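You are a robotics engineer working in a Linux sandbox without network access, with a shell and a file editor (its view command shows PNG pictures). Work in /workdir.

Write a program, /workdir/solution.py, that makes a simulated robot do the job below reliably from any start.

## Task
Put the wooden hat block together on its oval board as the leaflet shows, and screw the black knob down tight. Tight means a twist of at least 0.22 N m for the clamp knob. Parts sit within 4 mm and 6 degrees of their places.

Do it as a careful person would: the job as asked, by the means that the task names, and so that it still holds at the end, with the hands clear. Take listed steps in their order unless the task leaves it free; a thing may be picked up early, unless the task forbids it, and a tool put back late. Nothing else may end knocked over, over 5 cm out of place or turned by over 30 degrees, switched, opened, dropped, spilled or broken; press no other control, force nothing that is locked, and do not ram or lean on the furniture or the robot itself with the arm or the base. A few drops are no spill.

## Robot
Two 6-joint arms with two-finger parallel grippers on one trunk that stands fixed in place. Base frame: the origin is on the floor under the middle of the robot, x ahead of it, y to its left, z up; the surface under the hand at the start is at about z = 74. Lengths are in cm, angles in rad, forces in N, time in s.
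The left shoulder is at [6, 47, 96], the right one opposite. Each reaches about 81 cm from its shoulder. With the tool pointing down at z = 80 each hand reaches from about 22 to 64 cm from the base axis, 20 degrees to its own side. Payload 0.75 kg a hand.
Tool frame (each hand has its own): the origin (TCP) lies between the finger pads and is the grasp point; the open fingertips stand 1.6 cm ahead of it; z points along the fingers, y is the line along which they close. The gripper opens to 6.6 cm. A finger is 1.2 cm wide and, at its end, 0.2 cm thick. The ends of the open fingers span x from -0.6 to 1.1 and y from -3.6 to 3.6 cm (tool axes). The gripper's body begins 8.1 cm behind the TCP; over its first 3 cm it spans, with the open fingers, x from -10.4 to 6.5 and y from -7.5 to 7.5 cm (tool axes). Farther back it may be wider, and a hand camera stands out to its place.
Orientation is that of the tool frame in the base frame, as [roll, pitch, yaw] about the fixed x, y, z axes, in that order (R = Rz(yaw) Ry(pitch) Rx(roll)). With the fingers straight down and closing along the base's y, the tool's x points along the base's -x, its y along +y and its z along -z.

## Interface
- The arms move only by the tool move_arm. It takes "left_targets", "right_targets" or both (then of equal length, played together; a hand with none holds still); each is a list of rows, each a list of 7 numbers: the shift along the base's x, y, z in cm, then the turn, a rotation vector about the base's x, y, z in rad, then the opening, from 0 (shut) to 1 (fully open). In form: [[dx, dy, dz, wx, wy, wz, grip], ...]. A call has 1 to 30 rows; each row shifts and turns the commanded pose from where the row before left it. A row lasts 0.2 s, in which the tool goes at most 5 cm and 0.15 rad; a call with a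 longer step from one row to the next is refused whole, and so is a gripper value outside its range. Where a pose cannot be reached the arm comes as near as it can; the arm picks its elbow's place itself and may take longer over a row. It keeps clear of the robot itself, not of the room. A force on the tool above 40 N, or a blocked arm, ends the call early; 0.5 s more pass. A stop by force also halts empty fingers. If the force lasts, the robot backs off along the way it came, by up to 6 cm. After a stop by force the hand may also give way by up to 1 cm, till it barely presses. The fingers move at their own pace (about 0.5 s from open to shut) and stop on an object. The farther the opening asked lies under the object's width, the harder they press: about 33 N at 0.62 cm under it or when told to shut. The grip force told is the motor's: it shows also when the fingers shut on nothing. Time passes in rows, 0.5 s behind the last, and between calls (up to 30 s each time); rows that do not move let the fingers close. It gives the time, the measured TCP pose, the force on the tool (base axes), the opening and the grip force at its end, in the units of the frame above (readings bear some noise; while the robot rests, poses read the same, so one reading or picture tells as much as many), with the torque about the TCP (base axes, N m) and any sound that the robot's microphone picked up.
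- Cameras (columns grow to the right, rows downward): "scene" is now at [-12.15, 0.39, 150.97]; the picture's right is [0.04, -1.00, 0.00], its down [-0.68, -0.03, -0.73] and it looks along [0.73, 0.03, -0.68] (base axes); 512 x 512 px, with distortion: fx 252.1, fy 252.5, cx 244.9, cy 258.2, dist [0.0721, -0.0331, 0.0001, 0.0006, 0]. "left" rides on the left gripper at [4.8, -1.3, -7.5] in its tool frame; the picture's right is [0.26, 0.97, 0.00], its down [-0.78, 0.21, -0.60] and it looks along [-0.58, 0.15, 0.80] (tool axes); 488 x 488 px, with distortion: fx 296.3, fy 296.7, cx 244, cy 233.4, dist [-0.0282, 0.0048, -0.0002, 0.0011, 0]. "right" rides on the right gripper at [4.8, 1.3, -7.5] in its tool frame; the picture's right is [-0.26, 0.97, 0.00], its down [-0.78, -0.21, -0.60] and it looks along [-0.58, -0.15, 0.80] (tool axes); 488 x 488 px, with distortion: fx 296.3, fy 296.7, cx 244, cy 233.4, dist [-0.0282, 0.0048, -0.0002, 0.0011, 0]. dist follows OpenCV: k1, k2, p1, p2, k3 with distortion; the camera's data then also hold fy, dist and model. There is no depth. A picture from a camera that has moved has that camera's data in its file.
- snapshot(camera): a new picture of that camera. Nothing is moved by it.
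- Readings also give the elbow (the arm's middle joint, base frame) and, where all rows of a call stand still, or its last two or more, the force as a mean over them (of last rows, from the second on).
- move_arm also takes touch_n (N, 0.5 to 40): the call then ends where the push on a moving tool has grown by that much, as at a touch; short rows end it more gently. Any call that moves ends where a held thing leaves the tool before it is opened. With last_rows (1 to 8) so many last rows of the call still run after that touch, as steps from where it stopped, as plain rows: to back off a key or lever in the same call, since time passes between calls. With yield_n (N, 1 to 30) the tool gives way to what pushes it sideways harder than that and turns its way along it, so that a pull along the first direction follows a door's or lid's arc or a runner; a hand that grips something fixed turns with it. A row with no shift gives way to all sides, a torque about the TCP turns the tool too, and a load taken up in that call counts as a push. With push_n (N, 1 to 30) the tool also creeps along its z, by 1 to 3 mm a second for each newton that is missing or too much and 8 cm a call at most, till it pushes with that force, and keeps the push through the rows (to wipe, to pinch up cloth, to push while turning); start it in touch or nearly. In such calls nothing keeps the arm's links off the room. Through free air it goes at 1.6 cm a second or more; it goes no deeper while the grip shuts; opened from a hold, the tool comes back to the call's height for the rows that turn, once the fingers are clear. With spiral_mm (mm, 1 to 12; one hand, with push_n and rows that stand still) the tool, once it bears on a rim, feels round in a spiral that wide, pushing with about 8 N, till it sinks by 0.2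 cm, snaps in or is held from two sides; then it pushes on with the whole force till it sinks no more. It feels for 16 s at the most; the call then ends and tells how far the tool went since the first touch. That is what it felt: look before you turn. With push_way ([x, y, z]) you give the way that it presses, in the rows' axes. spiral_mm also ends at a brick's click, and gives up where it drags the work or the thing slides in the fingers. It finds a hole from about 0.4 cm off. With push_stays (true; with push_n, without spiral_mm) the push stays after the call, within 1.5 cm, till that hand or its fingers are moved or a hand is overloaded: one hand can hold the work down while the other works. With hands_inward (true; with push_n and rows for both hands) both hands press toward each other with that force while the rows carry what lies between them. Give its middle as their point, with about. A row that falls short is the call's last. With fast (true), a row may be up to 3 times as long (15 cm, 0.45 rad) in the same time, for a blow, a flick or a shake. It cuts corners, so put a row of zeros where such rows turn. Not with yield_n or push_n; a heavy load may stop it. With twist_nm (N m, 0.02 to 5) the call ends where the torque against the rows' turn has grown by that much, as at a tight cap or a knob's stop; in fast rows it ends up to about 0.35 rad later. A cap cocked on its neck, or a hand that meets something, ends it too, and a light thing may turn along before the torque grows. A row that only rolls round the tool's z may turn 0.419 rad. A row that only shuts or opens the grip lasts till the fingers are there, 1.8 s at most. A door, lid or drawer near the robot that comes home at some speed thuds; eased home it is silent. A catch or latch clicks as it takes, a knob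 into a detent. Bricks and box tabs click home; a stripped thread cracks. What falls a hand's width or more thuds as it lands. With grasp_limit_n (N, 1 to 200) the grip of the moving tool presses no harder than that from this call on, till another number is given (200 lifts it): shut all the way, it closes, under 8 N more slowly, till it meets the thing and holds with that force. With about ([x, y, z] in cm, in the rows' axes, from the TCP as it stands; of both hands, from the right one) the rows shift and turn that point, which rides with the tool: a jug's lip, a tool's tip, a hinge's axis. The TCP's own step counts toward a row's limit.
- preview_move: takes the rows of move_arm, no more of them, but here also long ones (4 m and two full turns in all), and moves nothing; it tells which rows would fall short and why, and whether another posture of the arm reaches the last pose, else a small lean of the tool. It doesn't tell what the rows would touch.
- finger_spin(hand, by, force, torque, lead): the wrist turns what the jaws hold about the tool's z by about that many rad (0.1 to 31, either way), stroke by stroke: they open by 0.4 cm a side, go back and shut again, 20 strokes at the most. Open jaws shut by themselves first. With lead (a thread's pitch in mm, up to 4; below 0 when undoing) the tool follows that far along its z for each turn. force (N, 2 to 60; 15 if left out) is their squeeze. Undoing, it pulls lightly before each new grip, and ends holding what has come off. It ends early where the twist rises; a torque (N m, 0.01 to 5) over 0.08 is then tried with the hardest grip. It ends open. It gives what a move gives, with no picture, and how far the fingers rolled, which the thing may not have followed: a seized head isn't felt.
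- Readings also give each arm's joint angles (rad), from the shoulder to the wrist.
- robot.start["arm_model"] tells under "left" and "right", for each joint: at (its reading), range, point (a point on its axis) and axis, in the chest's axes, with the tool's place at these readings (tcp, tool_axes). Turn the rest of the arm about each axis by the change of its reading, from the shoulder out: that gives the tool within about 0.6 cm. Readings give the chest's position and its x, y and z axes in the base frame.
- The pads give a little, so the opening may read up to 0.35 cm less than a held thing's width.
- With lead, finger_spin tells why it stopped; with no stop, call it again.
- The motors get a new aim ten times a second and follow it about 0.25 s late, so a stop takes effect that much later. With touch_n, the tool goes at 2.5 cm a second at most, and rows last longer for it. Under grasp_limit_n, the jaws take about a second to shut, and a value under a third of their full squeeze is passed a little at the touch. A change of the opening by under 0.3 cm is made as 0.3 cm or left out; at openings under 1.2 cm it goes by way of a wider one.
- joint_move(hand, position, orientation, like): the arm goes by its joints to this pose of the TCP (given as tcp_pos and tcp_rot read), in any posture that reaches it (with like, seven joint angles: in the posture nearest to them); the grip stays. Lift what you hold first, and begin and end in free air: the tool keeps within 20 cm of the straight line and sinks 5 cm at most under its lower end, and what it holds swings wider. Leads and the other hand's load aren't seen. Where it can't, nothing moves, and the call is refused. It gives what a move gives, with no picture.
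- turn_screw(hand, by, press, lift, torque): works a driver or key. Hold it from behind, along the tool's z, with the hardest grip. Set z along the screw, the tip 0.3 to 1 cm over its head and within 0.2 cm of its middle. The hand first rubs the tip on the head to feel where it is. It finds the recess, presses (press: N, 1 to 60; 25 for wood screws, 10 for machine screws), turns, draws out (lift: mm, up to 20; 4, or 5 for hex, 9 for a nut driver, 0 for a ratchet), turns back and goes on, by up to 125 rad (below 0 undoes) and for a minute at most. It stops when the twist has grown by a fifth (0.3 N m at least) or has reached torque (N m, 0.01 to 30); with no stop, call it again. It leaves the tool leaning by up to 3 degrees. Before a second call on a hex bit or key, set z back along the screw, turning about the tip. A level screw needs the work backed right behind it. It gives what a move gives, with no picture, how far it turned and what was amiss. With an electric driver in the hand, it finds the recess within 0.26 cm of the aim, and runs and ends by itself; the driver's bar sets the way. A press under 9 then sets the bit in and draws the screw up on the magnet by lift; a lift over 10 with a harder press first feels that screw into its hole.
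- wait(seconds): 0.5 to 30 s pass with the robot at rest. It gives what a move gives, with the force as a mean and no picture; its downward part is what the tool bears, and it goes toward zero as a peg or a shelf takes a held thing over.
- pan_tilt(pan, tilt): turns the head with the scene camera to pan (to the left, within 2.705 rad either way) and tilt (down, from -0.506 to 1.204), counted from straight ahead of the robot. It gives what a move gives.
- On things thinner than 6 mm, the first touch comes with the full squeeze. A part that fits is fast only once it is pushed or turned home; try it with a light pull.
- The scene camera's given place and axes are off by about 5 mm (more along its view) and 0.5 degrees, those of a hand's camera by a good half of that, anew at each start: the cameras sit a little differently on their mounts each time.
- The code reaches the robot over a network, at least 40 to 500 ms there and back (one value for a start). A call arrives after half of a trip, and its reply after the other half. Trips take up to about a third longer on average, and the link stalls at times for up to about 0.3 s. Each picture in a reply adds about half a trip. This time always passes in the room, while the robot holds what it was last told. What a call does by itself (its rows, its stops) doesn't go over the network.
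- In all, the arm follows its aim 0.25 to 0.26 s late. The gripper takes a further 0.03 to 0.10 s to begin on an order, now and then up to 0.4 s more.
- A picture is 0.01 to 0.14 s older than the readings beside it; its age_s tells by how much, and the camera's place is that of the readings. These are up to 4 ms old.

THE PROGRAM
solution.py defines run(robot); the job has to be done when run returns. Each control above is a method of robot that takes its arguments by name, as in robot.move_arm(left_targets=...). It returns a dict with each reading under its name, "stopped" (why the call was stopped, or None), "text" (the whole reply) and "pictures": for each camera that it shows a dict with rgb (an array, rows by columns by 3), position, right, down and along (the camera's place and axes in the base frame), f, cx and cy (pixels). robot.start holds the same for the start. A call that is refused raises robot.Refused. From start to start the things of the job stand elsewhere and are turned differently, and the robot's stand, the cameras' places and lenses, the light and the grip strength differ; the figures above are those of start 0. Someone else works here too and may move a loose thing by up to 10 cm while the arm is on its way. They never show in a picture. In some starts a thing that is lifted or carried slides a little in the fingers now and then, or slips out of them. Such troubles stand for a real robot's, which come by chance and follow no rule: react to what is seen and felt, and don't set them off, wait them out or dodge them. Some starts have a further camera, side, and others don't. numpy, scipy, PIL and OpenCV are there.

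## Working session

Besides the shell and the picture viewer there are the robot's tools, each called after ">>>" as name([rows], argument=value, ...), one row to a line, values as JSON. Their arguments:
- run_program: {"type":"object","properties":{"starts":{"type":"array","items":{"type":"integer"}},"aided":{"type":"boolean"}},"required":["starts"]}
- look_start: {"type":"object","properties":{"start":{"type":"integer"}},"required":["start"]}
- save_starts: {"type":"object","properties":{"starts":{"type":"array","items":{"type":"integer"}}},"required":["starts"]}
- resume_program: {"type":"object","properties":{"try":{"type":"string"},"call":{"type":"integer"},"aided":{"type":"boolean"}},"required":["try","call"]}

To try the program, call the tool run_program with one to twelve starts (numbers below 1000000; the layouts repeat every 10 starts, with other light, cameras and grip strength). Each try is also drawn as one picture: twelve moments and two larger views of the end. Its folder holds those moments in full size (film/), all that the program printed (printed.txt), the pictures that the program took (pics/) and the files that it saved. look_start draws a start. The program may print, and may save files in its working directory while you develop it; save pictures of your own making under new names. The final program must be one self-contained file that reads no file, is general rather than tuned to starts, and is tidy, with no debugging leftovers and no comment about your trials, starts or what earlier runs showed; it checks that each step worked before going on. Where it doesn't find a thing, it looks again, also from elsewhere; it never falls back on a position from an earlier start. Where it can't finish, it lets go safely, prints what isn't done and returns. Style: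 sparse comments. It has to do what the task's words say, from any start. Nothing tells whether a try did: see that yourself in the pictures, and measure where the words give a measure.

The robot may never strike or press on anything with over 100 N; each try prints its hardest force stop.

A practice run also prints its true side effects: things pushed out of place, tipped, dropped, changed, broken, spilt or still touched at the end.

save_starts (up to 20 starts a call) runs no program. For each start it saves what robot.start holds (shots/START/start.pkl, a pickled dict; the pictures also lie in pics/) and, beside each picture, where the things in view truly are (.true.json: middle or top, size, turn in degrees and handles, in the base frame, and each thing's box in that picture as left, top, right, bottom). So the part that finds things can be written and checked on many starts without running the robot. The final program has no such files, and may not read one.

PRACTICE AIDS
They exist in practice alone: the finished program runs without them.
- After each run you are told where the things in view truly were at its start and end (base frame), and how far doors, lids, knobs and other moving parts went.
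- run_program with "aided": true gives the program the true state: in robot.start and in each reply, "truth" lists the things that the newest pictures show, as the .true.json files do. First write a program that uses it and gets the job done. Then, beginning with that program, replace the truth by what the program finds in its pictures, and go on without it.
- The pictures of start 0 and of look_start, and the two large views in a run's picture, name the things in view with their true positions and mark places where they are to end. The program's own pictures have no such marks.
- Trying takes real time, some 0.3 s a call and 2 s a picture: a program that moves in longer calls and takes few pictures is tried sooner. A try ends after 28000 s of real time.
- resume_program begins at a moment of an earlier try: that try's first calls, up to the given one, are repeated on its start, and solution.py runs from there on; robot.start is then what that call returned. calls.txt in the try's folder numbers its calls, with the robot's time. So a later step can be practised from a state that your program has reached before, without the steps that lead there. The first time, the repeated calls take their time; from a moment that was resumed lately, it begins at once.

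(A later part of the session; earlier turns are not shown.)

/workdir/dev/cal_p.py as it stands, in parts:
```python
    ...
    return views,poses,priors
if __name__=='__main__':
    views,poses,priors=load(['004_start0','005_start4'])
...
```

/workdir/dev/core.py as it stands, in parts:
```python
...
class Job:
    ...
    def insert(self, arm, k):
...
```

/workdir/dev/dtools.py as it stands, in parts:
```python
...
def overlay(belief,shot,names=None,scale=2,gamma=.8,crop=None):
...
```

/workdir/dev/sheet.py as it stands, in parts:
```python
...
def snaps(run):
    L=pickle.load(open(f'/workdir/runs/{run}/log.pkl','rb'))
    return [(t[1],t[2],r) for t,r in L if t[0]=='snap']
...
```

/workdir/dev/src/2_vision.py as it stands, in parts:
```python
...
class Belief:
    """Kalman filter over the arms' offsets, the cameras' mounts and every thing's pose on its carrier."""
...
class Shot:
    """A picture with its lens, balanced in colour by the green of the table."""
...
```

```bash
cd /workdir; cat dev/src/4_job.py
```

```text
# ---------------------------------------------------------------- the job

ON_TABLE = frame(p=TABLE * UP)
FIXED = [1e-3] * 3 + [1e-4] * 3
FREE = np.array([0.2, 0.2, 0.2, 0.03, 0.03, 0.03])


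class Job:
    def __init__(self, robot):
        self.robot, self.reply = robot, robot.start
        self.belief, self.gains, self.mounts = Belief(), {}, {}
        self.seated, self.spans, self.edge = {}, {}, None
        self.arms = {hand: Arm(self, hand) for hand in HANDS}
        for hand in HANDS:
            self.belief.add_arm(hand, backward(hand, self.reading(hand)))
            self.mounts[hand] = inv(self.reading(hand)) @ Shot(robot.start["pictures"][hand], hand, self.gains).given
            tool = self.belief.pose(hand)
            self.belief.put(hand + " camera", tool @ self.mounts[hand], [0.3, 0.3, 0.4] + [0.005] * 3, hand)
            for finger in ("finger", "thumb"):
                self.belief.put(f"{finger} {hand}", tool, [0.005] * 3 + [3e-4] * 3, hand)
        self.belief.put("head", np.eye(4), FIXED)
        self.belief.put("scene camera", np.eye(4), [0.4, 0.4, 0.7] + [0.008] * 3, "head")
        self.take(robot.start)
        for hand in HANDS:
            shot = Shot(robot.start["pictures"][hand], hand, self.gains)
            self.belief = fit(self.belief, shot, [f"finger {hand}", f"thumb {hand}"], 22)[0]

    # ------------------------------------------------------------ readings and pictures

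    def reading(self, hand):
        return frame(Rotation.from_euler("xyz", self.reply[hand + "_tcp_rot"]).as_matrix(), self.reply[hand + "_tcp_pos"])

    def take(self, reply):
        self.reply = reply
        for hand, arm in self.arms.items():
            self.belief.moved(hand, backward(hand, self.reading(hand)), arm.load)
            for finger, sign in (("finger", 1), ("thumb", -1)):
                self.belief.local[f"{finger} {hand}"] = frame(p=(0, sign * arm.width / 2, 0))

    def call(self, control, **arguments):
        self.take(getattr(self.robot, control)(**arguments))
        return self.reply

    def look(self, camera):
        shot = Shot(self.robot.snapshot(camera=camera)["pictures"][camera], camera, self.gains)
        if camera in HANDS:
            self.belief.moved(camera, backward(camera, shot.given @ inv(self.mounts[camera])), self.arms[camera].load)
        else:
            self.belief.local["head"] = shot.given
        return shot

    def terrain(self, *without):
        names = [name for name in bodies(self.belief) if name not in without and self.belief.carrier[name] not in HANDS]
        return Terrain([(SHAPES[kind_of(name)], self.belief.pose(name)) for name in names])

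    def on_table(self, xy, margin):
        return np.all(xy @ self.edge[:, :2].T + self.edge[:, 2] < -margin, -1)

    def observe(self, shot, names, widest=10.0):
        """Updates the belief by those of the things that show where expected. Gives them, and those amiss."""
        names, amiss = [name for name in names if name in self.belief.local], set()
        while names:
            belief, shares = fit(self.belief, shot, names, widest)
            poor = [name for name, (share, count) in shares.items() if share < (0.55 if count > 25 else 0.4)]
            if not poor:
                self.belief = belief
                return {name for name, (_, count) in shares.items() if count > 15}, amiss
            worst = min(poor, key=lambda name: shares[name][0])
            names.remove(worst)
            if shares[worst][1] > 25:
                amiss.add(worst)
        return set(), amiss

    def trials(self, shot, name, poses, sigma, carrier=None):
        """Fits a thing from each of several poses. Gives (merit, belief) of those that hold, best first."""
        results = []
        for pose in poses:
            belief = copy.deepcopy(self.belief)
            if sigma is None:
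                belief.sighted(name, shot.camera, pose)
            else:
                belief.put(name, pose, sigma, carrier)
            belief, shares = fit(belief, shot, [name], 8)
            share, count = shares.get(name, (0, 0))
            if share > 0.6 and count > 15:
                colour = looks_right(belief, shot, name)
                if colour > 0.45:
                    results.append((share + colour, belief))
        return sorted(results, key=lambda result: -result[0])

    def rests(self, name):
        return [ON_TABLE]

    def table_spots(self, name, at=None, radius=None):
        step = 1.5 if name in ("board", "leaflet", "hat") else 0.8
        spots = grid((15, -90), (100, 90), step) if at is None else disc(at, radius, step)
        return spots[self.on_table(spots, 1)]

    def find_table(self, shot):
        spots = grid((10, -100), (96, 100), 1.0)
        uv = shot.pixels(apply(inv(self.belief.pose(shot.camera)), level(spots, TABLE)))
        green = np.uint8(sample(likeness(shot.image, "table"), uv[:, None], 0).reshape(201, -1) > 0.7)
        _, labels, stats, _ = cv2.connectedComponentsWithStats(cv2.morphologyEx(green, cv2.MORPH_OPEN, np.ones((5, 5))))
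        if len(stats) < 2:
            raise Trouble("the table is not in sight")
        self.edge = ConvexHull(spots[labels.ravel() == 1 + stats[1:, cv2.CC_STAT_AREA].argmax()]).equations

    def gather(self, shot, names, at=None, radius=None):
        """Finds lost things in a picture, the surest first."""
        names, offers = list(names), []
        for name in {kind_of(name): name for name in names}.values():
            spots = self.table_spots(name, at, radius)
            for _, pose in search(self.belief, shot, name, spots, self.rests(name), 8) if len(spots) else []:
                for merit, belief in self.trials(shot, name, [pose], RESTING):
                    offers.append((kind_of(name), merit - looks_right(belief, shot, name), belief.pose(name)))
        while offers and names:
            scored = []
            for kind, share, pose in offers:
                for name in [name for name in names if kind_of(name) == kind][:1]:
                    self.belief.put(name, pose, RESTING)
                    scored.append((share * looks_right(self.belief, shot, name), name, pose))
                    self.belief.forget(name)
            score, name, pose = max(scored, key=lambda offer: offer[0], default=(0, None, None))
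            if score < 0.42:
                break
            self.belief.put(name, pose, RESTING)
            names.remove(name)

    def lost(self):
        return [name for name in PARTS if name not in self.belief.local]

    def survey(self):
        """Checks the whole table with the head's camera and finds what has moved."""
        self.park()
        shot = self.look("scene")
        if self.edge is None:
            self.find_table(shot)
        for name in ("leaflet", "hat"):
            if name not in self.belief.local:
                for _, pose in search(self.belief, shot, name, self.table_spots(name), [ON_TABLE], 1):
                    self.belief.put(name, pose, RESTING)
        if "board" not in self.belief.local or "board" not in self.observe(shot, ["board", *self.seated])[0]:
            poses = [pose for _, pose in search(self.belief, shot, "board", self.table_spots("board"), [ON_TABLE], 4)]
            found = self.trials(shot, "board", poses, RESTING)
            if not found:
                raise Trouble("the board is not in sight")
            self.belief = found[0][1]
        for name in PARTS:
            if name in self.belief.local and name not in self.seated:
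                found = self.trials(shot, name, [self.belief.pose(name)], RESTING * 0.5)
                if not found or looks_right(found[0][1], shot, name) < 0.55:
                    self.belief.forget(name)
                else:
                    self.belief.put(name, found[0][1].pose(name), RESTING * 0.5)
        self.gather(shot, self.lost())

    def viewpoints(self, hand, target, distances, clearance=3.0):
        """Clear tool poses from which the hand's camera sees a point beyond the fingers, with their costs."""
        azimuth, lean, distance = np.stack(np.meshgrid(np.arange(24) * np.pi / 12, np.arange(-0.3, 0.75, 0.15), distances)).reshape(3, -1)
        R = about(2, azimuth) @ about(1, -lean) @ DOWN
        mount = self.mounts[hand]
        sight = unit(mount[:3, :3] @ (0, -0.25, 1))
        T = frame(R, target - (R @ sight) * distance[:, None] - R @ mount[:3, 3])
        cost = strain(self.belief.solve(hand, T)) + (lean - 0.2) ** 2 + 0.05 * np.abs(distance - distances[0])
        clear = np.isfinite(cost) & (headroom(self.terrain(), hand, T, 6.6, clearance) < -clearance)
        return T[clear], cost[clear]

    def view(self, hand, target, distances):
        """Takes a picture of a point from a handy pose. Gives nothing if the arm has none."""
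        arm = self.arms[hand]
        T, cost = self.viewpoints(hand, target, distances)
        if len(T):
            self.work_with(hand).travel(T[np.argmin(cost + 0.7 * norm(arm.solve(T) - arm.aim))])
            return self.look(hand)

    def calibrate(self, hand):
        """Learns the arm's offsets from pictures of the board in unlike postures."""
        arm, used, good = self.work_with(hand), [], 0
        for _ in range(7):
            T, cost = self.viewpoints(hand, self.belief.pose("board")[:3, 3], [30, 25, 36])
            if good == 4 or not len(T):
                break
            q = arm.solve(T)
            novelty = np.min([norm((q - old) * (1, 1, 1, 2, 1.5, 0.6)) for old in used], 0) if used else 0
            used.append(q[np.argmin(cost - 1.5 * novelty)])
            arm.travel(arm.pose(used[-1]))
            shot = self.look(hand)
            fingers = [f"finger {hand}", f"thumb {hand}"]
            self.observe(shot, fingers)
            spots = disc(self.belief.pose("board")[:3, 3], 6, 0.8)
            found = self.trials(shot, "board", [self.like_board(pose) for _, pose in
                                                search(self.belief, shot, "board", spots, [ON_TABLE], 3)], None)
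            if found:
                self.belief = found[0][1]
                good += 1
        if good < 2:
            raise Trouble(f"the {hand} hand's camera does not see the board")

    def like_board(self, pose):
        """Of the board's two poses that look the same, the one nearer to the belief."""
        return pose if pose[:3, 0] @ self.belief.pose("board")[:3, 0] > 0 else pose @ frame(about(2, np.pi))

    # ------------------------------------------------------------ arms

    def park(self, but=None):
        for hand, arm in self.arms.items():
            side = np.sign(SHOULDERS[hand][1])
            rest = frame(about(2, 0.2 * side) @ DOWN, (27, 56 * side, 108))
            if hand != but and norm(gap(arm.pose(), rest)[:3]) > 4:
                arm.opening = 6.6
                arm.travel(rest)

    def work_with(self, hand):
        self.park(but=hand)
        return self.arms[hand]

    # ------------------------------------------------------------ planning

    def free_seats(self, kind):
        taken = [k for name, k in self.seated.items() if kind_of(name) == kind]
        return [k for k in (0, 1) if k not in taken]

    def seat_pose(self, kind, k):
        return self.belief.pose("board") @ seats_of(kind)[k]

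    def plan(self, name, k):
        """The cheapest way to bring a part to a seat: (cost, hand, grasp, stop), with a stop on the table if need be."""
        kind, terrain = kind_of(name), self.terrain(name)
        G, widths, own = GRASPS[kind]
        here, best, takes, gives = self.belief.pose(name), (np.inf, None, None, None), [], []
        for hand in HANDS:
            take = own + rate(self.belief, terrain, hand, here @ G, min(6.6, widths.max() + 1.6), 6)[0]
            give = own + rate(self.belief, terrain, hand, self.seat_pose(kind, k) @ G, widths.max() + 0.7,
                              ENTRY[kind] + 3, LET_GO[kind])[0]
            i = np.argmin(take + give)
            if take[i] + give[i] < best[0]:
                best = take[i] + give[i], hand, i, None
            takes += [(take[i], hand, i) for i in np.argsort(take)[:12:2] if np.isfinite(take[i])]
            gives += [(give[i], hand, i) for i in np.argsort(give)[:12:2] if np.isfinite(give[i])]
        if takes and gives and best[0] > min(takes)[0] + min(gives)[0] + 5:
            spots = grid((26, -70), (70, 70), 3.0)
            stops = frame(about(2, np.arange(12) * np.pi / 6)[:, None], level(spots, TABLE)).reshape(-1, 4, 4)
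            skin = apply(stops, SHAPES[kind].skin[::3])
            stops = stops[self.on_table(skin[..., :2], 3).all(1) & (terrain.shortfall(skin * (1, 1, 0) + TABLE * UP, np.zeros(skin.shape[1]), 2.5) < 0.1)]
            if len(stops):
                down, up = (np.array([cost + rate(self.belief, terrain, hand, stops @ G[i], 6.6, 6)[0]
                                      for cost, hand, i in ways]) for ways in (takes, gives))
                detour = norm(stops[:, :3, 3] - here[:3, 3]) + norm(stops[:, :3, 3] - self.seat_pose(kind, k)[:3, 3])
                total = down.min(0) + up.min(0) + 0.02 * detour + 3
                j = total.argmin()
                if total[j] < best[0]:
                    best = total[j], *takes[down[:, j].argmin()][1:], stops[j]
        return best

    def choose(self, kind):
        """The part and seat to go on with, so that the other of a pair gets a good plan too."""
        names = [name for name in PARTS if kind_of(name) == kind and name not in self.seated and name in self.belief.local]
        costs = {(name, k): self.plan(name, k)[0] for name in names for k in self.free_seats(kind)}
        if not np.isfinite(min(costs.values(), default=np.inf)):
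            raise Trouble(f"no {TITLES[kind]} is in sight and within reach")
        rest = lambda pair: min([min(cost, 50) for other, cost in costs.items() if other[0] != pair[0] and other[1] != pair[1]], default=0)
        return min(costs, key=lambda pair: costs[pair] + 1.001 * rest(pair))

    # ------------------------------------------------------------ taking

    def inspect(self, shot, name):
        """Finds a loose part exactly in a hand's picture, where it is believed or near there."""
        pose = self.belief.pose(name)
        turns = np.arange(8) * np.pi / 4 if kind_of(name) == "end" else [0]
        middle = frame(p=pose[:3, 3])
        found = self.trials(shot, name, [middle @ frame(about(2, t)) @ inv(middle) @ pose for t in turns], RESTING * 0.6)
        if not found or found[0][0] < 1.45:
            poses = search(self.belief, shot, name, self.table_spots(name, pose[:3, 3], 12), self.rests(name), 8)
            found += self.trials(shot, name, [pose for _, pose in poses], RESTING * 0.6)
        merit, belief = max(found, key=lambda result: result[0], default=(0, None))
        if merit < 1.3:
            self.belief.forget(name)
            raise Trouble(f"the {TITLES[kind_of(name)]} is not where it was")
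        self.belief = belief

    def stand_off(self, hand, T):
        """A clear pose behind a grasp, from which the camera sees the place between the fingers."""
        poses = np.array([shifted(T @ frame(p=(x, 0, -back)), up * UP) for x, back, up in
                          ((3, 9, 0), (2, 7, 1), (0, 8, 1), (0, 5, 3), (0, 2, 5), (0, 0, 6))])
        good = np.isfinite(strain(self.belief.solve(hand, poses), 0.5)) & (headroom(self.terrain(), hand, poses, 6.6, 1) < -0.7)
        return poses[good.argmax() if good.any() else -1]

    def pick(self, name, k):
        """Takes a part up for a seat. Gives the arm, and the stop on the way if one is needed."""
        kind, seen_from = kind_of(name), None
        G, widths, _ = GRASPS[kind]
        for _ in range(5):
            cost, hand, i, stop = self.plan(name, k)
            if not np.isfinite(cost):
                raise Trouble(f"the {TITLES[kind]} is out of reach")
            arm = self.work_with(hand)
            if seen_from != hand:
                arm.opening = 6.6
                arm.travel(self.stand_off(hand, self.belief.pose(name) @ G[i]))
                before, seen_from = self.belief.pose(name), hand
                self.inspect(self.look(hand), name)
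                if norm(gap(before, self.belief.pose(name))[:3]) > 2.5:
                    seen_from = None
                continue
            T = self.belief.pose(name) @ G[i]
            arm.opening = min(6.6, widths[i] + 1.6)
            above = headroom(self.terrain(), hand, T[None], widths[i] - 2)[0].clip(1, 4) + 0.9
            arm.travel(shifted(T, (above + 0.6) * UP))
            arm.settle(shifted(T, above * UP), 0.25, 2)
            if name in self.observe(self.look(hand), [name])[0]:
                break
            seen_from = None
        else:
            raise Trouble(f"the {TITLES[kind]} does not keep still")
        T = self.belief.pose(name) @ G[i]
        arm.settle(shifted(T, above * UP), 0.12, 3)
        arm.glide(T, 0.6)
        if norm(gap(T, arm.pose())[:3]) > 0.7:
            raise Trouble(f"the fingers met something at the {TITLES[kind]}")
        arm.grip(0)
        if abs(arm.width + 0.15 - widths[i]) > 0.6:
            raise Trouble(f"the grasp of the {TITLES[kind]} failed")
        arm.load, self.spans[name] = name, widths[i]
        slip = gap(inv(arm.pose()) @ self.belief.pose(name) @ G[i], np.eye(4)) * (1, 0, 1, 0, 1, 0)
        self.belief.put(name, arm.pose() @ nudge(np.eye(4), slip) @ inv(G[i]), FREE, hand)
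        arm.rise(2.5, 1.0)
        self.watch(arm)
        return arm, stop

    def watch(self, arm):
        """Measures how the load sits in the fingers, together with the board if that shows."""
        name, shot = arm.load, self.look(arm.hand)
        self.belief.loosen(name, FREE * 0.5)
        self.belief.loosen("board", RESTING * 0.04)
        seen, amiss = self.observe(shot, [name, "board", *self.seated])
        if name not in seen:
            tool, held = arm.pose(), self.belief.local[name]
            pivot = frame(p=PINCH)
            poses = [tool @ pivot @ frame(about(1, pitch), (x, 0, z)) @ inv(pivot) @ held
                     for pitch in (0, -0.15, 0.15, -0.35, 0.35) for x, z in ((0, 0), (0, 0.6), (0.7, 0), (-0.7, 0), (0, -0.6))]
            found = self.trials(shot, name, poses, FREE * (2, 0.5, 2, 1, 3, 1), arm.hand)
            if not found:
                raise Trouble(f"the {TITLES[kind_of(name)]} sits oddly in the fingers")
            self.belief = found[0][1]
            seen, amiss = self.observe(shot, [name, "board", *self.seated])
        return seen, amiss

    # ------------------------------------------------------------ giving

    def tool_for(self, arm, pose, above=0.0):
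        return shifted(pose, above * UP) @ inv(self.belief.local[arm.load])

    def let_go(self, arm, pose, sigma, carrier=None):
        name, arm.load = arm.load, None
        self.belief.put(name, pose, sigma, carrier)
        arm.grip(self.spans[name] + 0.8)
        arm.rise(4.5, 1.0)

    def set_down(self, arm, pose):
        arm.travel(self.tool_for(arm, pose, 2.0))
        self.watch(arm)
        arm.settle(self.tool_for(arm, pose, 1.0), 0.3, 2)
        arm.glide(self.tool_for(arm, pose, -0.2), 0.5)
        self.let_go(arm, pose, RESTING * 0.5)

    def miss(self, name, k):
        """How far a part is from a seat, in the seat's axes."""
        return gap(inv(self.seat_pose(kind_of(name), k)) @ self.belief.pose(name), np.eye(4))

    def line_up(self, arm, k, above, offset):
        """Holds the load exactly over its seat, going by pictures."""
        name = arm.load
        for _ in range(4):
            arm.settle(self.tool_for(arm, self.seat_pose(kind_of(name), k) @ nudge(np.eye(4), offset), above), 0.06)
            self.watch(arm)
            miss = self.miss(name, k) - offset
            if norm(miss[:2]) + 6 * abs(miss[5]) < 0.1 and abs(miss[2] - above) < 0.3:
                break

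    def insert(self, arm, k):
        name = arm.load
        kind = kind_of(name)
        entry = ENTRY[kind]
        tool = lambda above, offset: self.tool_for(arm, self.seat_pose(kind, k) @ nudge(np.eye(4), offset), above)
        home = np.array(BIAS.get(kind, (0, 0, 0, 0, 0, 0)), float)
        arm.travel(tool(entry + 2.0, home))
        self.watch(arm)
        for x, y in ((0, 0), (0, 0), (1, 0), (-1, 0), (0, 1), (0, -1)):
            offset = home + np.r_[0.12 * x, 0.12 * y, 0, 0, 0, 0]
            self.line_up(arm, k, entry + 0.7, offset)
            arm.glide(tool(entry - 1.2, offset), 0.35)
            if self.miss(name, k)[2] < entry - 0.7:
                low = rate(self.belief, self.terrain(name), arm.hand, tool(0, offset)[None], self.spans[name] + 0.7, 0, 9)[1][0]
                arm.glide(tool(low if low > 0.1 else -0.4, offset), 0.6)
                self.watch(arm)
                if self.miss(name, k)[2] < low + 0.4:
                    break
            arm.glide(tool(entry + 1.0, offset), 0.8)
        else:
            raise Trouble(f"the {TITLES[kind]} does not go in")
        self.let_go(arm, shifted(self.belief.pose(name), -low * UP), FREE, "board")
        self.seated[name] = k
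        self.observe(self.look(arm.hand), ["board", *self.seated])

    def step(self, kind):
        self.survey()
        name, k = self.choose(kind)
        arm, stop = self.pick(name, k)
        if stop is None:
            self.insert(arm, k)
        else:
            self.set_down(arm, stop)

    def prepare(self):
        self.clear_view()
        self.survey()
        for hand in HANDS:
            self.calibrate(hand)

    def clear_view(self):
        """Swings both hands aside at their height, and aims the head at the table."""
        for hand, arm in self.arms.items():
            side = np.sign(SHOULDERS[hand][1])
            arm.rise(max(0, 104 - arm.pose()[2, 3]), 3)
            arm.glide(frame(about(2, 0.2 * side) @ DOWN, (27, 56 * side, 108)), 3)
        self.call("pan_tilt", pan=0.0, tilt=0.9)


BIAS = dict(side=(0, -0.05, 0, 0, 0, 0), end=(-0.12, 0, 0, 0, 0, 0))


def run(robot):
    job = Job(robot)
    job.prepare()
    for kind in SEATS:
        while sum(kind_of(name) == kind for name in job.seated) < (2 if kind in PAIRS else 1):
            job.step(kind)
```

```bash
cd /workdir; cat dev/src/dbg.py; cat dev/build.py; cat dev/dtools.py; cat /tmp/x1.py; grep -v "joints allow" runs/009_start0/printed.txt | cut -c1-220 | head -70
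```

```text
import pickle as _pk, os as _os, time as _tm, traceback as _tb, functools as _ft, sys as _sys
np.set_printoptions(precision=3, suppress=True, linewidth=200)
_NAMES={'block board':'board','long brim piece':'long','short brim piece':'short','crown side piece':'side','crown end piece':'end','centre block':'centre','dark crease bar':'bar','clamp knob':'knob'}
_S=dict(n=0,log=[],job=None,truth=None,t0=_tm.time(),t=0)
class _Rec:
    def __init__(s,r): s._r=r; s.start=r.start; s.Refused=r.Refused; _S['log'].append(('start',{},dict(r.start)))
    def __getattr__(s,n):
        if n.startswith('_'): raise AttributeError(n)
        def f(**k):
            _S['n']+=1
            try: r=getattr(s._r,n)(**k)
            except s.Refused as e:
                _S['log'].append((n,k,str(e))); _p('REFUSED',n,e); raise
            _S['log'].append((n,k,dict(r))); _S['t']=r.get('time_s',_S['t'])
            if r.get('truth'): _S['truth']=r['truth']
            if r.get('stopped') or 'short' in r['text'].replace('short brim','') or 'sound' in r['text'] or 'heard' in r['text']:
                _p('NOTE',n,r.get('stopped'),[l for l in r['text'].split('\n') if not l.startswith(('left_','right_','chest','head','time'))])
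            return r
        return f
def _p(*a): print('%4d %6.1f'%(_S['n'],_S['t']),*a)
def _f(m): return '(%.2f %.2f %.2f | %.1f %.1f %.1f)'%(*m[:3],*np.degrees(m[3:]))
def _xy(T): return '(%.1f %.1f %.1f %.0f)'%(*T[:3,3],np.degrees(np.arctan2(T[1,0],T[0,0])))
def _wrap(cls,name,after=None,before=None):
    if not hasattr(cls,name): return
    old=getattr(cls,name)
    def new(s,*a,**k):
        if before: before(s,*a,**k)
        r=old(s,*a,**k)
        if after: after(s,r,*a,**k)
        return r
    setattr(cls,name,new)
def _keep(job,shot,tag):
    _S.setdefault('views',[]).append((_S['n'],tag,shot.camera,copy.copy(job.belief).__dict__|dict(P=job.belief.P.astype(np.float32),local=dict(job.belief.local),carrier=dict(job.belief.carrier),joints=dict(job.belief.joints),offsets={h:v.copy() for h,v in job.belief.offsets.items()}),dict(job.gains)))
_fit=fit
def fit(belief,shot,names,widest=10.0):
    r=_fit(belief,shot,names,widest); _S['shares']=r[1]; return r
def _sh(): return ' '.join('%s:%.2f/%d'%(n.replace(' ',''),*v) for n,v in _S.get('shares',{}).items())
_wrap(Job,'observe',lambda s,r,shot,names,*a:(_keep(s,shot,'observe'),_p('  observe',shot.camera[:5],_sh(),'AMISS %s'%r[1] if r[1] else '')))
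_wrap(Job,'look',lambda s,r,c:_S.update(shot=r))
_wrap(Job,'inspect',lambda s,r,shot,name:(_keep(s,shot,'inspect'),_p('  inspect',name,_xy(s.belief.pose(name)))))
def _survey(s,r,*a):
    _keep(s,_S['shot'],'survey'); _p('survey',' '.join(n.replace(' ','')+_xy(s.belief.pose(n)) for n in bodies(s.belief) if n not in s.seated and s.belief.carrier[n] is None),'LOST %s'%s.lost() if s.lost() else '')
_wrap(Job,'survey',_survey)
_wrap(Job,'calibrate',lambda s,r,h:_p('calibrated',h,s.belief.offsets[h][:9],'sd',np.sqrt(np.diag(s.belief.P))[s.belief.slot[h]][:9],'mount',_f(gap(s.belief.local[h+' camera'],s.mounts[h]))))
def _plan(s,r,name,k):
    if r[1] is None: _p('  plan',name,k,'none'); return
    G=GRASPS[kind_of(name)][0][r[2]]
    _p('  plan',name,k,'%.2f'%r[0],r[1],'at',apply(G,PINCH).round(1),'lean %.0f'%np.degrees(np.arcsin(G[2,0])),'' if r[3] is None else 'stop '+_xy(r[3]))
_wrap(Job,'plan',_plan)
def _watch(s,r,arm):
    n=arm.load; k=min((0,1),key=lambda k:norm(s.miss(n,k)))
    _p('  held',n,'w %.2f'%arm.width,'in hand',_f(gap(s.belief.local[n],_S.get('held',s.belief.local[n]))),'slack',_f(s.belief.offsets[arm.hand][9:]),'miss',_f(s.miss(n,k)) if norm(s.miss(n,k)[:2])<5 else '')
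_wrap(Job,'watch',_watch,lambda s,arm:_S.update(held=s.belief.local[arm.load].copy()))
_wrap(Arm,'settle',lambda s,r,goal,*a:_p('  settle',_S['n']-_S['n0'],_f(gap(s.pose(),goal)),'lag',(s.lag*1000).round()),lambda s,*a:_S.update(n0=_S['n']))
_wrap(Arm,'glide',lambda s,r,goal,*a,**k:_p('  glide',_f(gap(s.pose(),goal)),'F',s.job.reply[s.hand+'_force']))
_wrap(Arm,'grip',lambda s,r,o:_p('  grip %.2f -> %.2f'%(o,s.width),s.job.reply[s.hand+'_grasp_force']))
_wrap(Job,'insert',lambda s,r,arm,k:_p('SEATED',' '.join(n.replace(' ','')+_f(s.miss(n,j)) for n,j in s.seated.items())))
def _checkpoint(s,*a):
    r=s.robot; s.robot=None; rep=s.reply; s.reply={k:v for k,v in rep.items() if k!='pictures'}
    arms=s.arms; s.arms={h:{k:v for k,v in a.__dict__.items() if k!='job'} for h,a in arms.items()}; b=s.belief; s.belief=b.__dict__
    _pk.dump(s.__dict__,open('cp_%d.pkl'%_S['n'],'wb')); s.robot,s.arms,s.belief,s.reply=r,arms,b,rep; _p('CHECKPOINT',a,'real %.0f'%(_tm.time()-_S['t0']))
_wrap(Job,'step',None,_checkpoint)
def _restore(robot,blob,n):
    job=Job.__new__(Job); job.__dict__.update(_pk.loads(blob)); job.robot=robot
    b=Belief(); b.__dict__.update(job.belief); job.belief=b
    for h,d in list(job.arms.items()):
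        a=Arm.__new__(Arm); a.__dict__.update(d); a.job=job; job.arms[h]=a
    _S['n']=n; return job
_main=run
def run(robot):
    try: _main(_Rec(robot))
    except Exception: _tb.print_exc(file=_sys.stdout)
    finally:
        _p('END real %.0f cpu %.0f'%(_tm.time()-_S['t0'],_tm.process_time()))
        _pk.dump(dict(log=_S['log'],views=_S.get('views',[])),open('log.pkl','wb'))
import sys,glob
src=''.join(open(f).read() for f in sorted(glob.glob('/workdir/dev/src/[0-9]_*.py')))
open('/workdir/dev/core.py','w').write(src)
mode=sys.argv[1] if len(sys.argv)>1 else None
if mode=='final': open('/workdir/solution.py','w').write(src)
elif mode: open('/workdir/solution.py','w').write(src+'\n\n'+open('/workdir/dev/src/dbg.py').read()+''.join('\n\n'+open(f).read() for f in sys.argv[2:]))
import sys; sys.path.insert(0,'/workdir/dev')
import pickle,time,glob,json
from core import *
from sheet import sheet, snaps
np.set_printoptions(precision=3,suppress=True,linewidth=200)
NAMES={'block board':'board','long brim piece':'long','short brim piece':'short','crown side piece':'side','crown end piece':'end','centre block':'centre','dark crease bar':'bar','clamp knob':'knob','leaflet':'leaflet'}
def truth_poses(things): return [(NAMES[t['name']],frame(about(2,np.radians(t['yaw'])),[t['centre'][0],t['centre'][1],t['foot_top_z'][0]])) for t in things if t['name'] in NAMES]
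def overlay(belief,shot,names=None,scale=2,gamma=.8,crop=None):
    im=cv2.resize((255*(shot.image.clip(0,255)/255.)**gamma).astype(np.uint8),None,fx=scale,fy=scale,interpolation=cv2.INTER_CUBIC)
    back=inv(belief.pose(shot.camera)); poses={n:back@belief.pose(n) for n in bodies(belief)}
    for n in names or poses:
        c=contour(shot,SHAPES[kind_of(n)],poses[n],[(SHAPES[kind_of(o)],p,-.03) for o,p in poses.items() if o!=n])
        for p in c['uv']:
            q=((p+.5)*scale-.5)*16; cv2.circle(im,(int(q[0]),int(q[1])),int(5*scale+3),(0,255,255),-1,cv2.LINE_AA,4)
    if crop: im=im[int(crop[1]*scale):int(crop[3]*scale),int(crop[0]*scale):int(crop[2]*scale)]
    return im
def _main(robot):
    job=Job(robot); job.prepare(); job.survey()
    for kind in SEATS:
        try: _p('choose',job.choose(kind))
        except Trouble as e: _p(e)
    _checkpoint(job)
   1    1.7   glide (0.08 -0.11 -1.15 | 1.3 1.6 -0.2) F [0.2, 0.3, -2.8]
   2    5.4   glide (0.18 -0.23 -0.08 | -0.5 0.7 -0.4) F [3.3, 1.2, 0.0]
   3    6.8   glide (0.02 0.03 -0.38 | -0.7 0.4 0.2) F [0.9, 2.0, -0.1]
   4   11.1   glide (-0.22 0.11 -0.20 | 0.4 0.7 0.3) F [-3.0, 2.6, -3.7]
   6   12.4 survey leaflet(80.6 10.5 74.0 -88) board(47.0 9.2 74.0 157) short1(43.5 38.1 74.0 -174) short2(41.8 -20.2 74.0 -177) side1(62.5 46.7 74.0 -95) long1(31.6 -21.8 74.0 -87) long2(31.9 38.1 74.0 -90) end1(53.9 30
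   8   23.5   observe left  fingerleft:1.00/72 thumbleft:0.95/73 
  10   26.7   observe left  fingerleft:0.78/72 thumbleft:0.79/72 
  12   31.5   observe left  fingerleft:0.89/74 thumbleft:0.75/74 
  14   37.8   observe left  fingerleft:0.70/73 thumbleft:0.81/72 
  14   37.8 calibrated left [-0.049 -0.013  0.005 -0.048  0.041 -0.     2.88   1.956 -0.558] sd [0.011 0.003 0.003 0.002 0.001 0.003 0.484 0.463 0.114] mount (0.25 0.01 -0.08 | 0.2 0.0 -0.0)
  17   49.0   observe right fingerright:0.80/76 AMISS {'thumb right'}
  19   51.9   observe right fingerright:0.84/75 AMISS {'thumb right'}
  21   55.7   observe right fingerright:0.79/75 AMISS {'thumb right'}
  23   59.9   observe right fingerright:0.78/75 AMISS {'thumb right'}
  23   59.9 calibrated right [-0.047  0.017  0.    -0.002 -0.032  0.057 -2.784  0.719  1.439] sd [0.008 0.005 0.005 0.002 0.002 0.004 0.494 0.386 0.186] mount (0.02 0.09 0.57 | -0.1 -0.3 0.7)
  25   65.7   observe scene board:0.88/209 
  25   65.7 survey leaflet(80.6 10.5 74.0 -88) board(47.1 9.3 74.0 163) short1(43.2 38.0 74.0 -174) short2(42.2 -20.3 74.0 -176) side1(62.1 46.8 74.0 -94) long1(32.0 -22.0 74.0 -86) long2(31.6 37.9 74.0 -89) end1(53.6 31
  25   65.7   plan long 1 0 none
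  25   65.7   plan long 1 1 0.79 right at [ 0.  -1.5  1. ] lean 20 
  25   65.7   plan long 2 0 0.56 left at [ 0.  -1.5  1. ] lean 10 
  25   65.7   plan long 2 1 1.15 left at [ 0.  -1.5  1.1] lean 15 
  25   65.7 choose ('long 1', 1)
  25   65.7   plan short 1 0 0.05 left at [1. 0. 1.] lean 5 
  25   65.7   plan short 1 1 5.94 left at [1. 0. 1.] lean 5 stop (43.6 37.2 74.0 -30)
  25   65.7   plan short 2 0 1.26 right at [1. 0. 1.] lean 25 
  25   65.7   plan short 2 1 6.05 right at [1. 0. 1.] lean 0 stop (34.8 -7.4 74.0 60)
  25   65.7 choose ('short 2', 1)
  25   65.7   plan side 1 0 2.72 left at [1.  0.1 6.1] lean 25 
  25   65.7   plan side 1 1 6.25 left at [0.  0.1 6.1] lean 0 stop (61.2 37.2 74.0 -60)
  25   65.7   plan side 2 0 6.62 right at [0.  0.1 6.1] lean 0 stop (28.9 -1.5 74.0 90)
  25   65.7   plan side 2 1 6.31 right at [0.  0.1 6.1] lean 0 stop (31.9 -4.5 74.0 -30)
  25   65.7 choose ('side 2', 1)
  25   65.7   plan end 1 0 0.12 left at [-0.3  0.   7.2] lean 0 
  25   65.7   plan end 1 1 0.78 left at [-0.3  0.   7.2] lean 20 
  25   65.7   plan end 2 0 none
  25   65.7   plan end 2 1 none
  25   65.7 choose ('end 1', 0)
  25   65.7   plan centre 1 0 4.56 right at [0.  0.  7.2] lean 0 stop (31.9 -4.5 74.0 150)
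  25   65.7   plan centre 1 1 4.56 right at [0.  0.  7.2] lean 0 stop (31.9 -4.5 74.0 -30)
  25   65.7 choose ('centre 1', 1)
  25   65.7   plan bar 1 0 0.18 left at [0.  0.  1.2] lean 0 
  25   65.7   plan bar 1 1 0.06 left at [0.  0.  1.2] lean 0 
  25   65.7 choose ('bar 1', 1)
  25   65.7   plan knob 1 0 0.03 left at [0.  0.  1.3] lean 5 
  25   65.7   plan knob 1 1 0.05 left at [0.  0.  1.3] lean 5 
  25   65.7 choose ('knob 1', 0)
  25   65.7 CHECKPOINT () real 58
  25   65.7 END real 58 cpu 13
```

```bash
cd /workdir; cat dev/sheet.py; ls runs/009_start0 runs/009_start0/pics | head -60; cat > dev/logv.py <<'EOF'
import sys; sys.path.insert(0,'/workdir/dev')
from dtools import *
def load(run):
    d=glob.glob('/workdir/runs/%03d_*'%int(run))[0]
    return pickle.load(open(d+'/log.pkl','rb'))
def belief_of(v):
    b=Belief(); b.__dict__.update(copy.deepcopy(v[3])); b.P=b.P.astype(float); return b
def shot_of(L,v,base=0):
    cam=v[2].split()[0]
    for i in range(min(v[0]-base,len(L['log'])-1),-1,-1):
        r=L['log'][i][2]
        if isinstance(r,dict) and cam in (r.get('pictures') or {}): return Shot(r['pictures'][cam],cam,dict(v[4]))
def tile(ims,cols,path):
    h=max(i.shape[0] for i in ims); w=max(i.shape[1] for i in ims)
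    out=np.zeros((h*((len(ims)+cols-1)//cols),w*cols,3),np.uint8)
    for k,i in enumerate(ims): out[k//cols*h:k//cols*h+i.shape[0],k%cols*w:k%cols*w+i.shape[1]]=i
    cv2.imwrite(path,out[...,::-1])
if __name__=='__main__':
    L=load(sys.argv[1]); want=[int(a) for a in sys.argv[2].split(',')]; scale=float(sys.argv[3]) if len(sys.argv)>3 else 1.3
    base=L.get('base',0); ims=[]
    for n in want:
        vs=[v for v in L['views'] if v[0]<=n]; v=vs[-1]
        im=overlay(belief_of(v),shot_of(L,v,base),scale=scale); cv2.putText(im,'%d %s'%(v[0],v[1]),(5,20),0,.6,(255,255,0),2); ims.append(im)
    tile(ims,min(len(ims),3 if len(ims)>4 else 2),'/tmp/v.png')
EOF
python dev/logv.py 9 8,10,14,17,19,23 1.2
```

```text
import pickle, numpy as np, cv2
def snaps(run):
    L=pickle.load(open(f'/workdir/runs/{run}/log.pkl','rb'))
    return [(t[1],t[2],r) for t,r in L if t[0]=='snap']
def sheet(ims,path,cols=4,scale=1.0,labels=None):
    out=[]
    for k,i in enumerate(ims):
        i=np.ascontiguousarray(i if scale==1 else cv2.resize(i,None,fx=scale,fy=scale,interpolation=cv2.INTER_CUBIC if scale>1 else cv2.INTER_AREA)).copy()
        cv2.putText(i,str(labels[k] if labels else k),(5,20),0,0.6,(255,255,0),2); out.append(i)
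    H=max(i.shape[0] for i in out); W=max(i.shape[1] for i in out)
    out=[np.pad(i,((0,H-i.shape[0]),(0,W-i.shape[1]),(0,0))) for i in out]
    while len(out)%cols: out.append(out[0]*0)
    cv2.imwrite(path,np.vstack([np.hstack(out[k:k+cols]) for k in range(0,len(out),cols)])[:,:,::-1])
runs/009_start0:
calls.txt
cp_25.pkl
film
film.png
log.pkl
pics
printed.txt
solution.py

runs/009_start0/pics:
000_left.json
000_left.png
000_right.json
000_right.png
000_scene.json
000_scene.png
008_scene.json
008_scene.png
011_left.json
011_left.png
013_left.json
013_left.png
016_left.json
016_left.png
019_left.json
019_left.png
024_right.json
024_right.png
026_right.json
026_right.png
029_right.json
029_right.png
031_right.json
031_right.png
034_scene.json
034_scene.png
```

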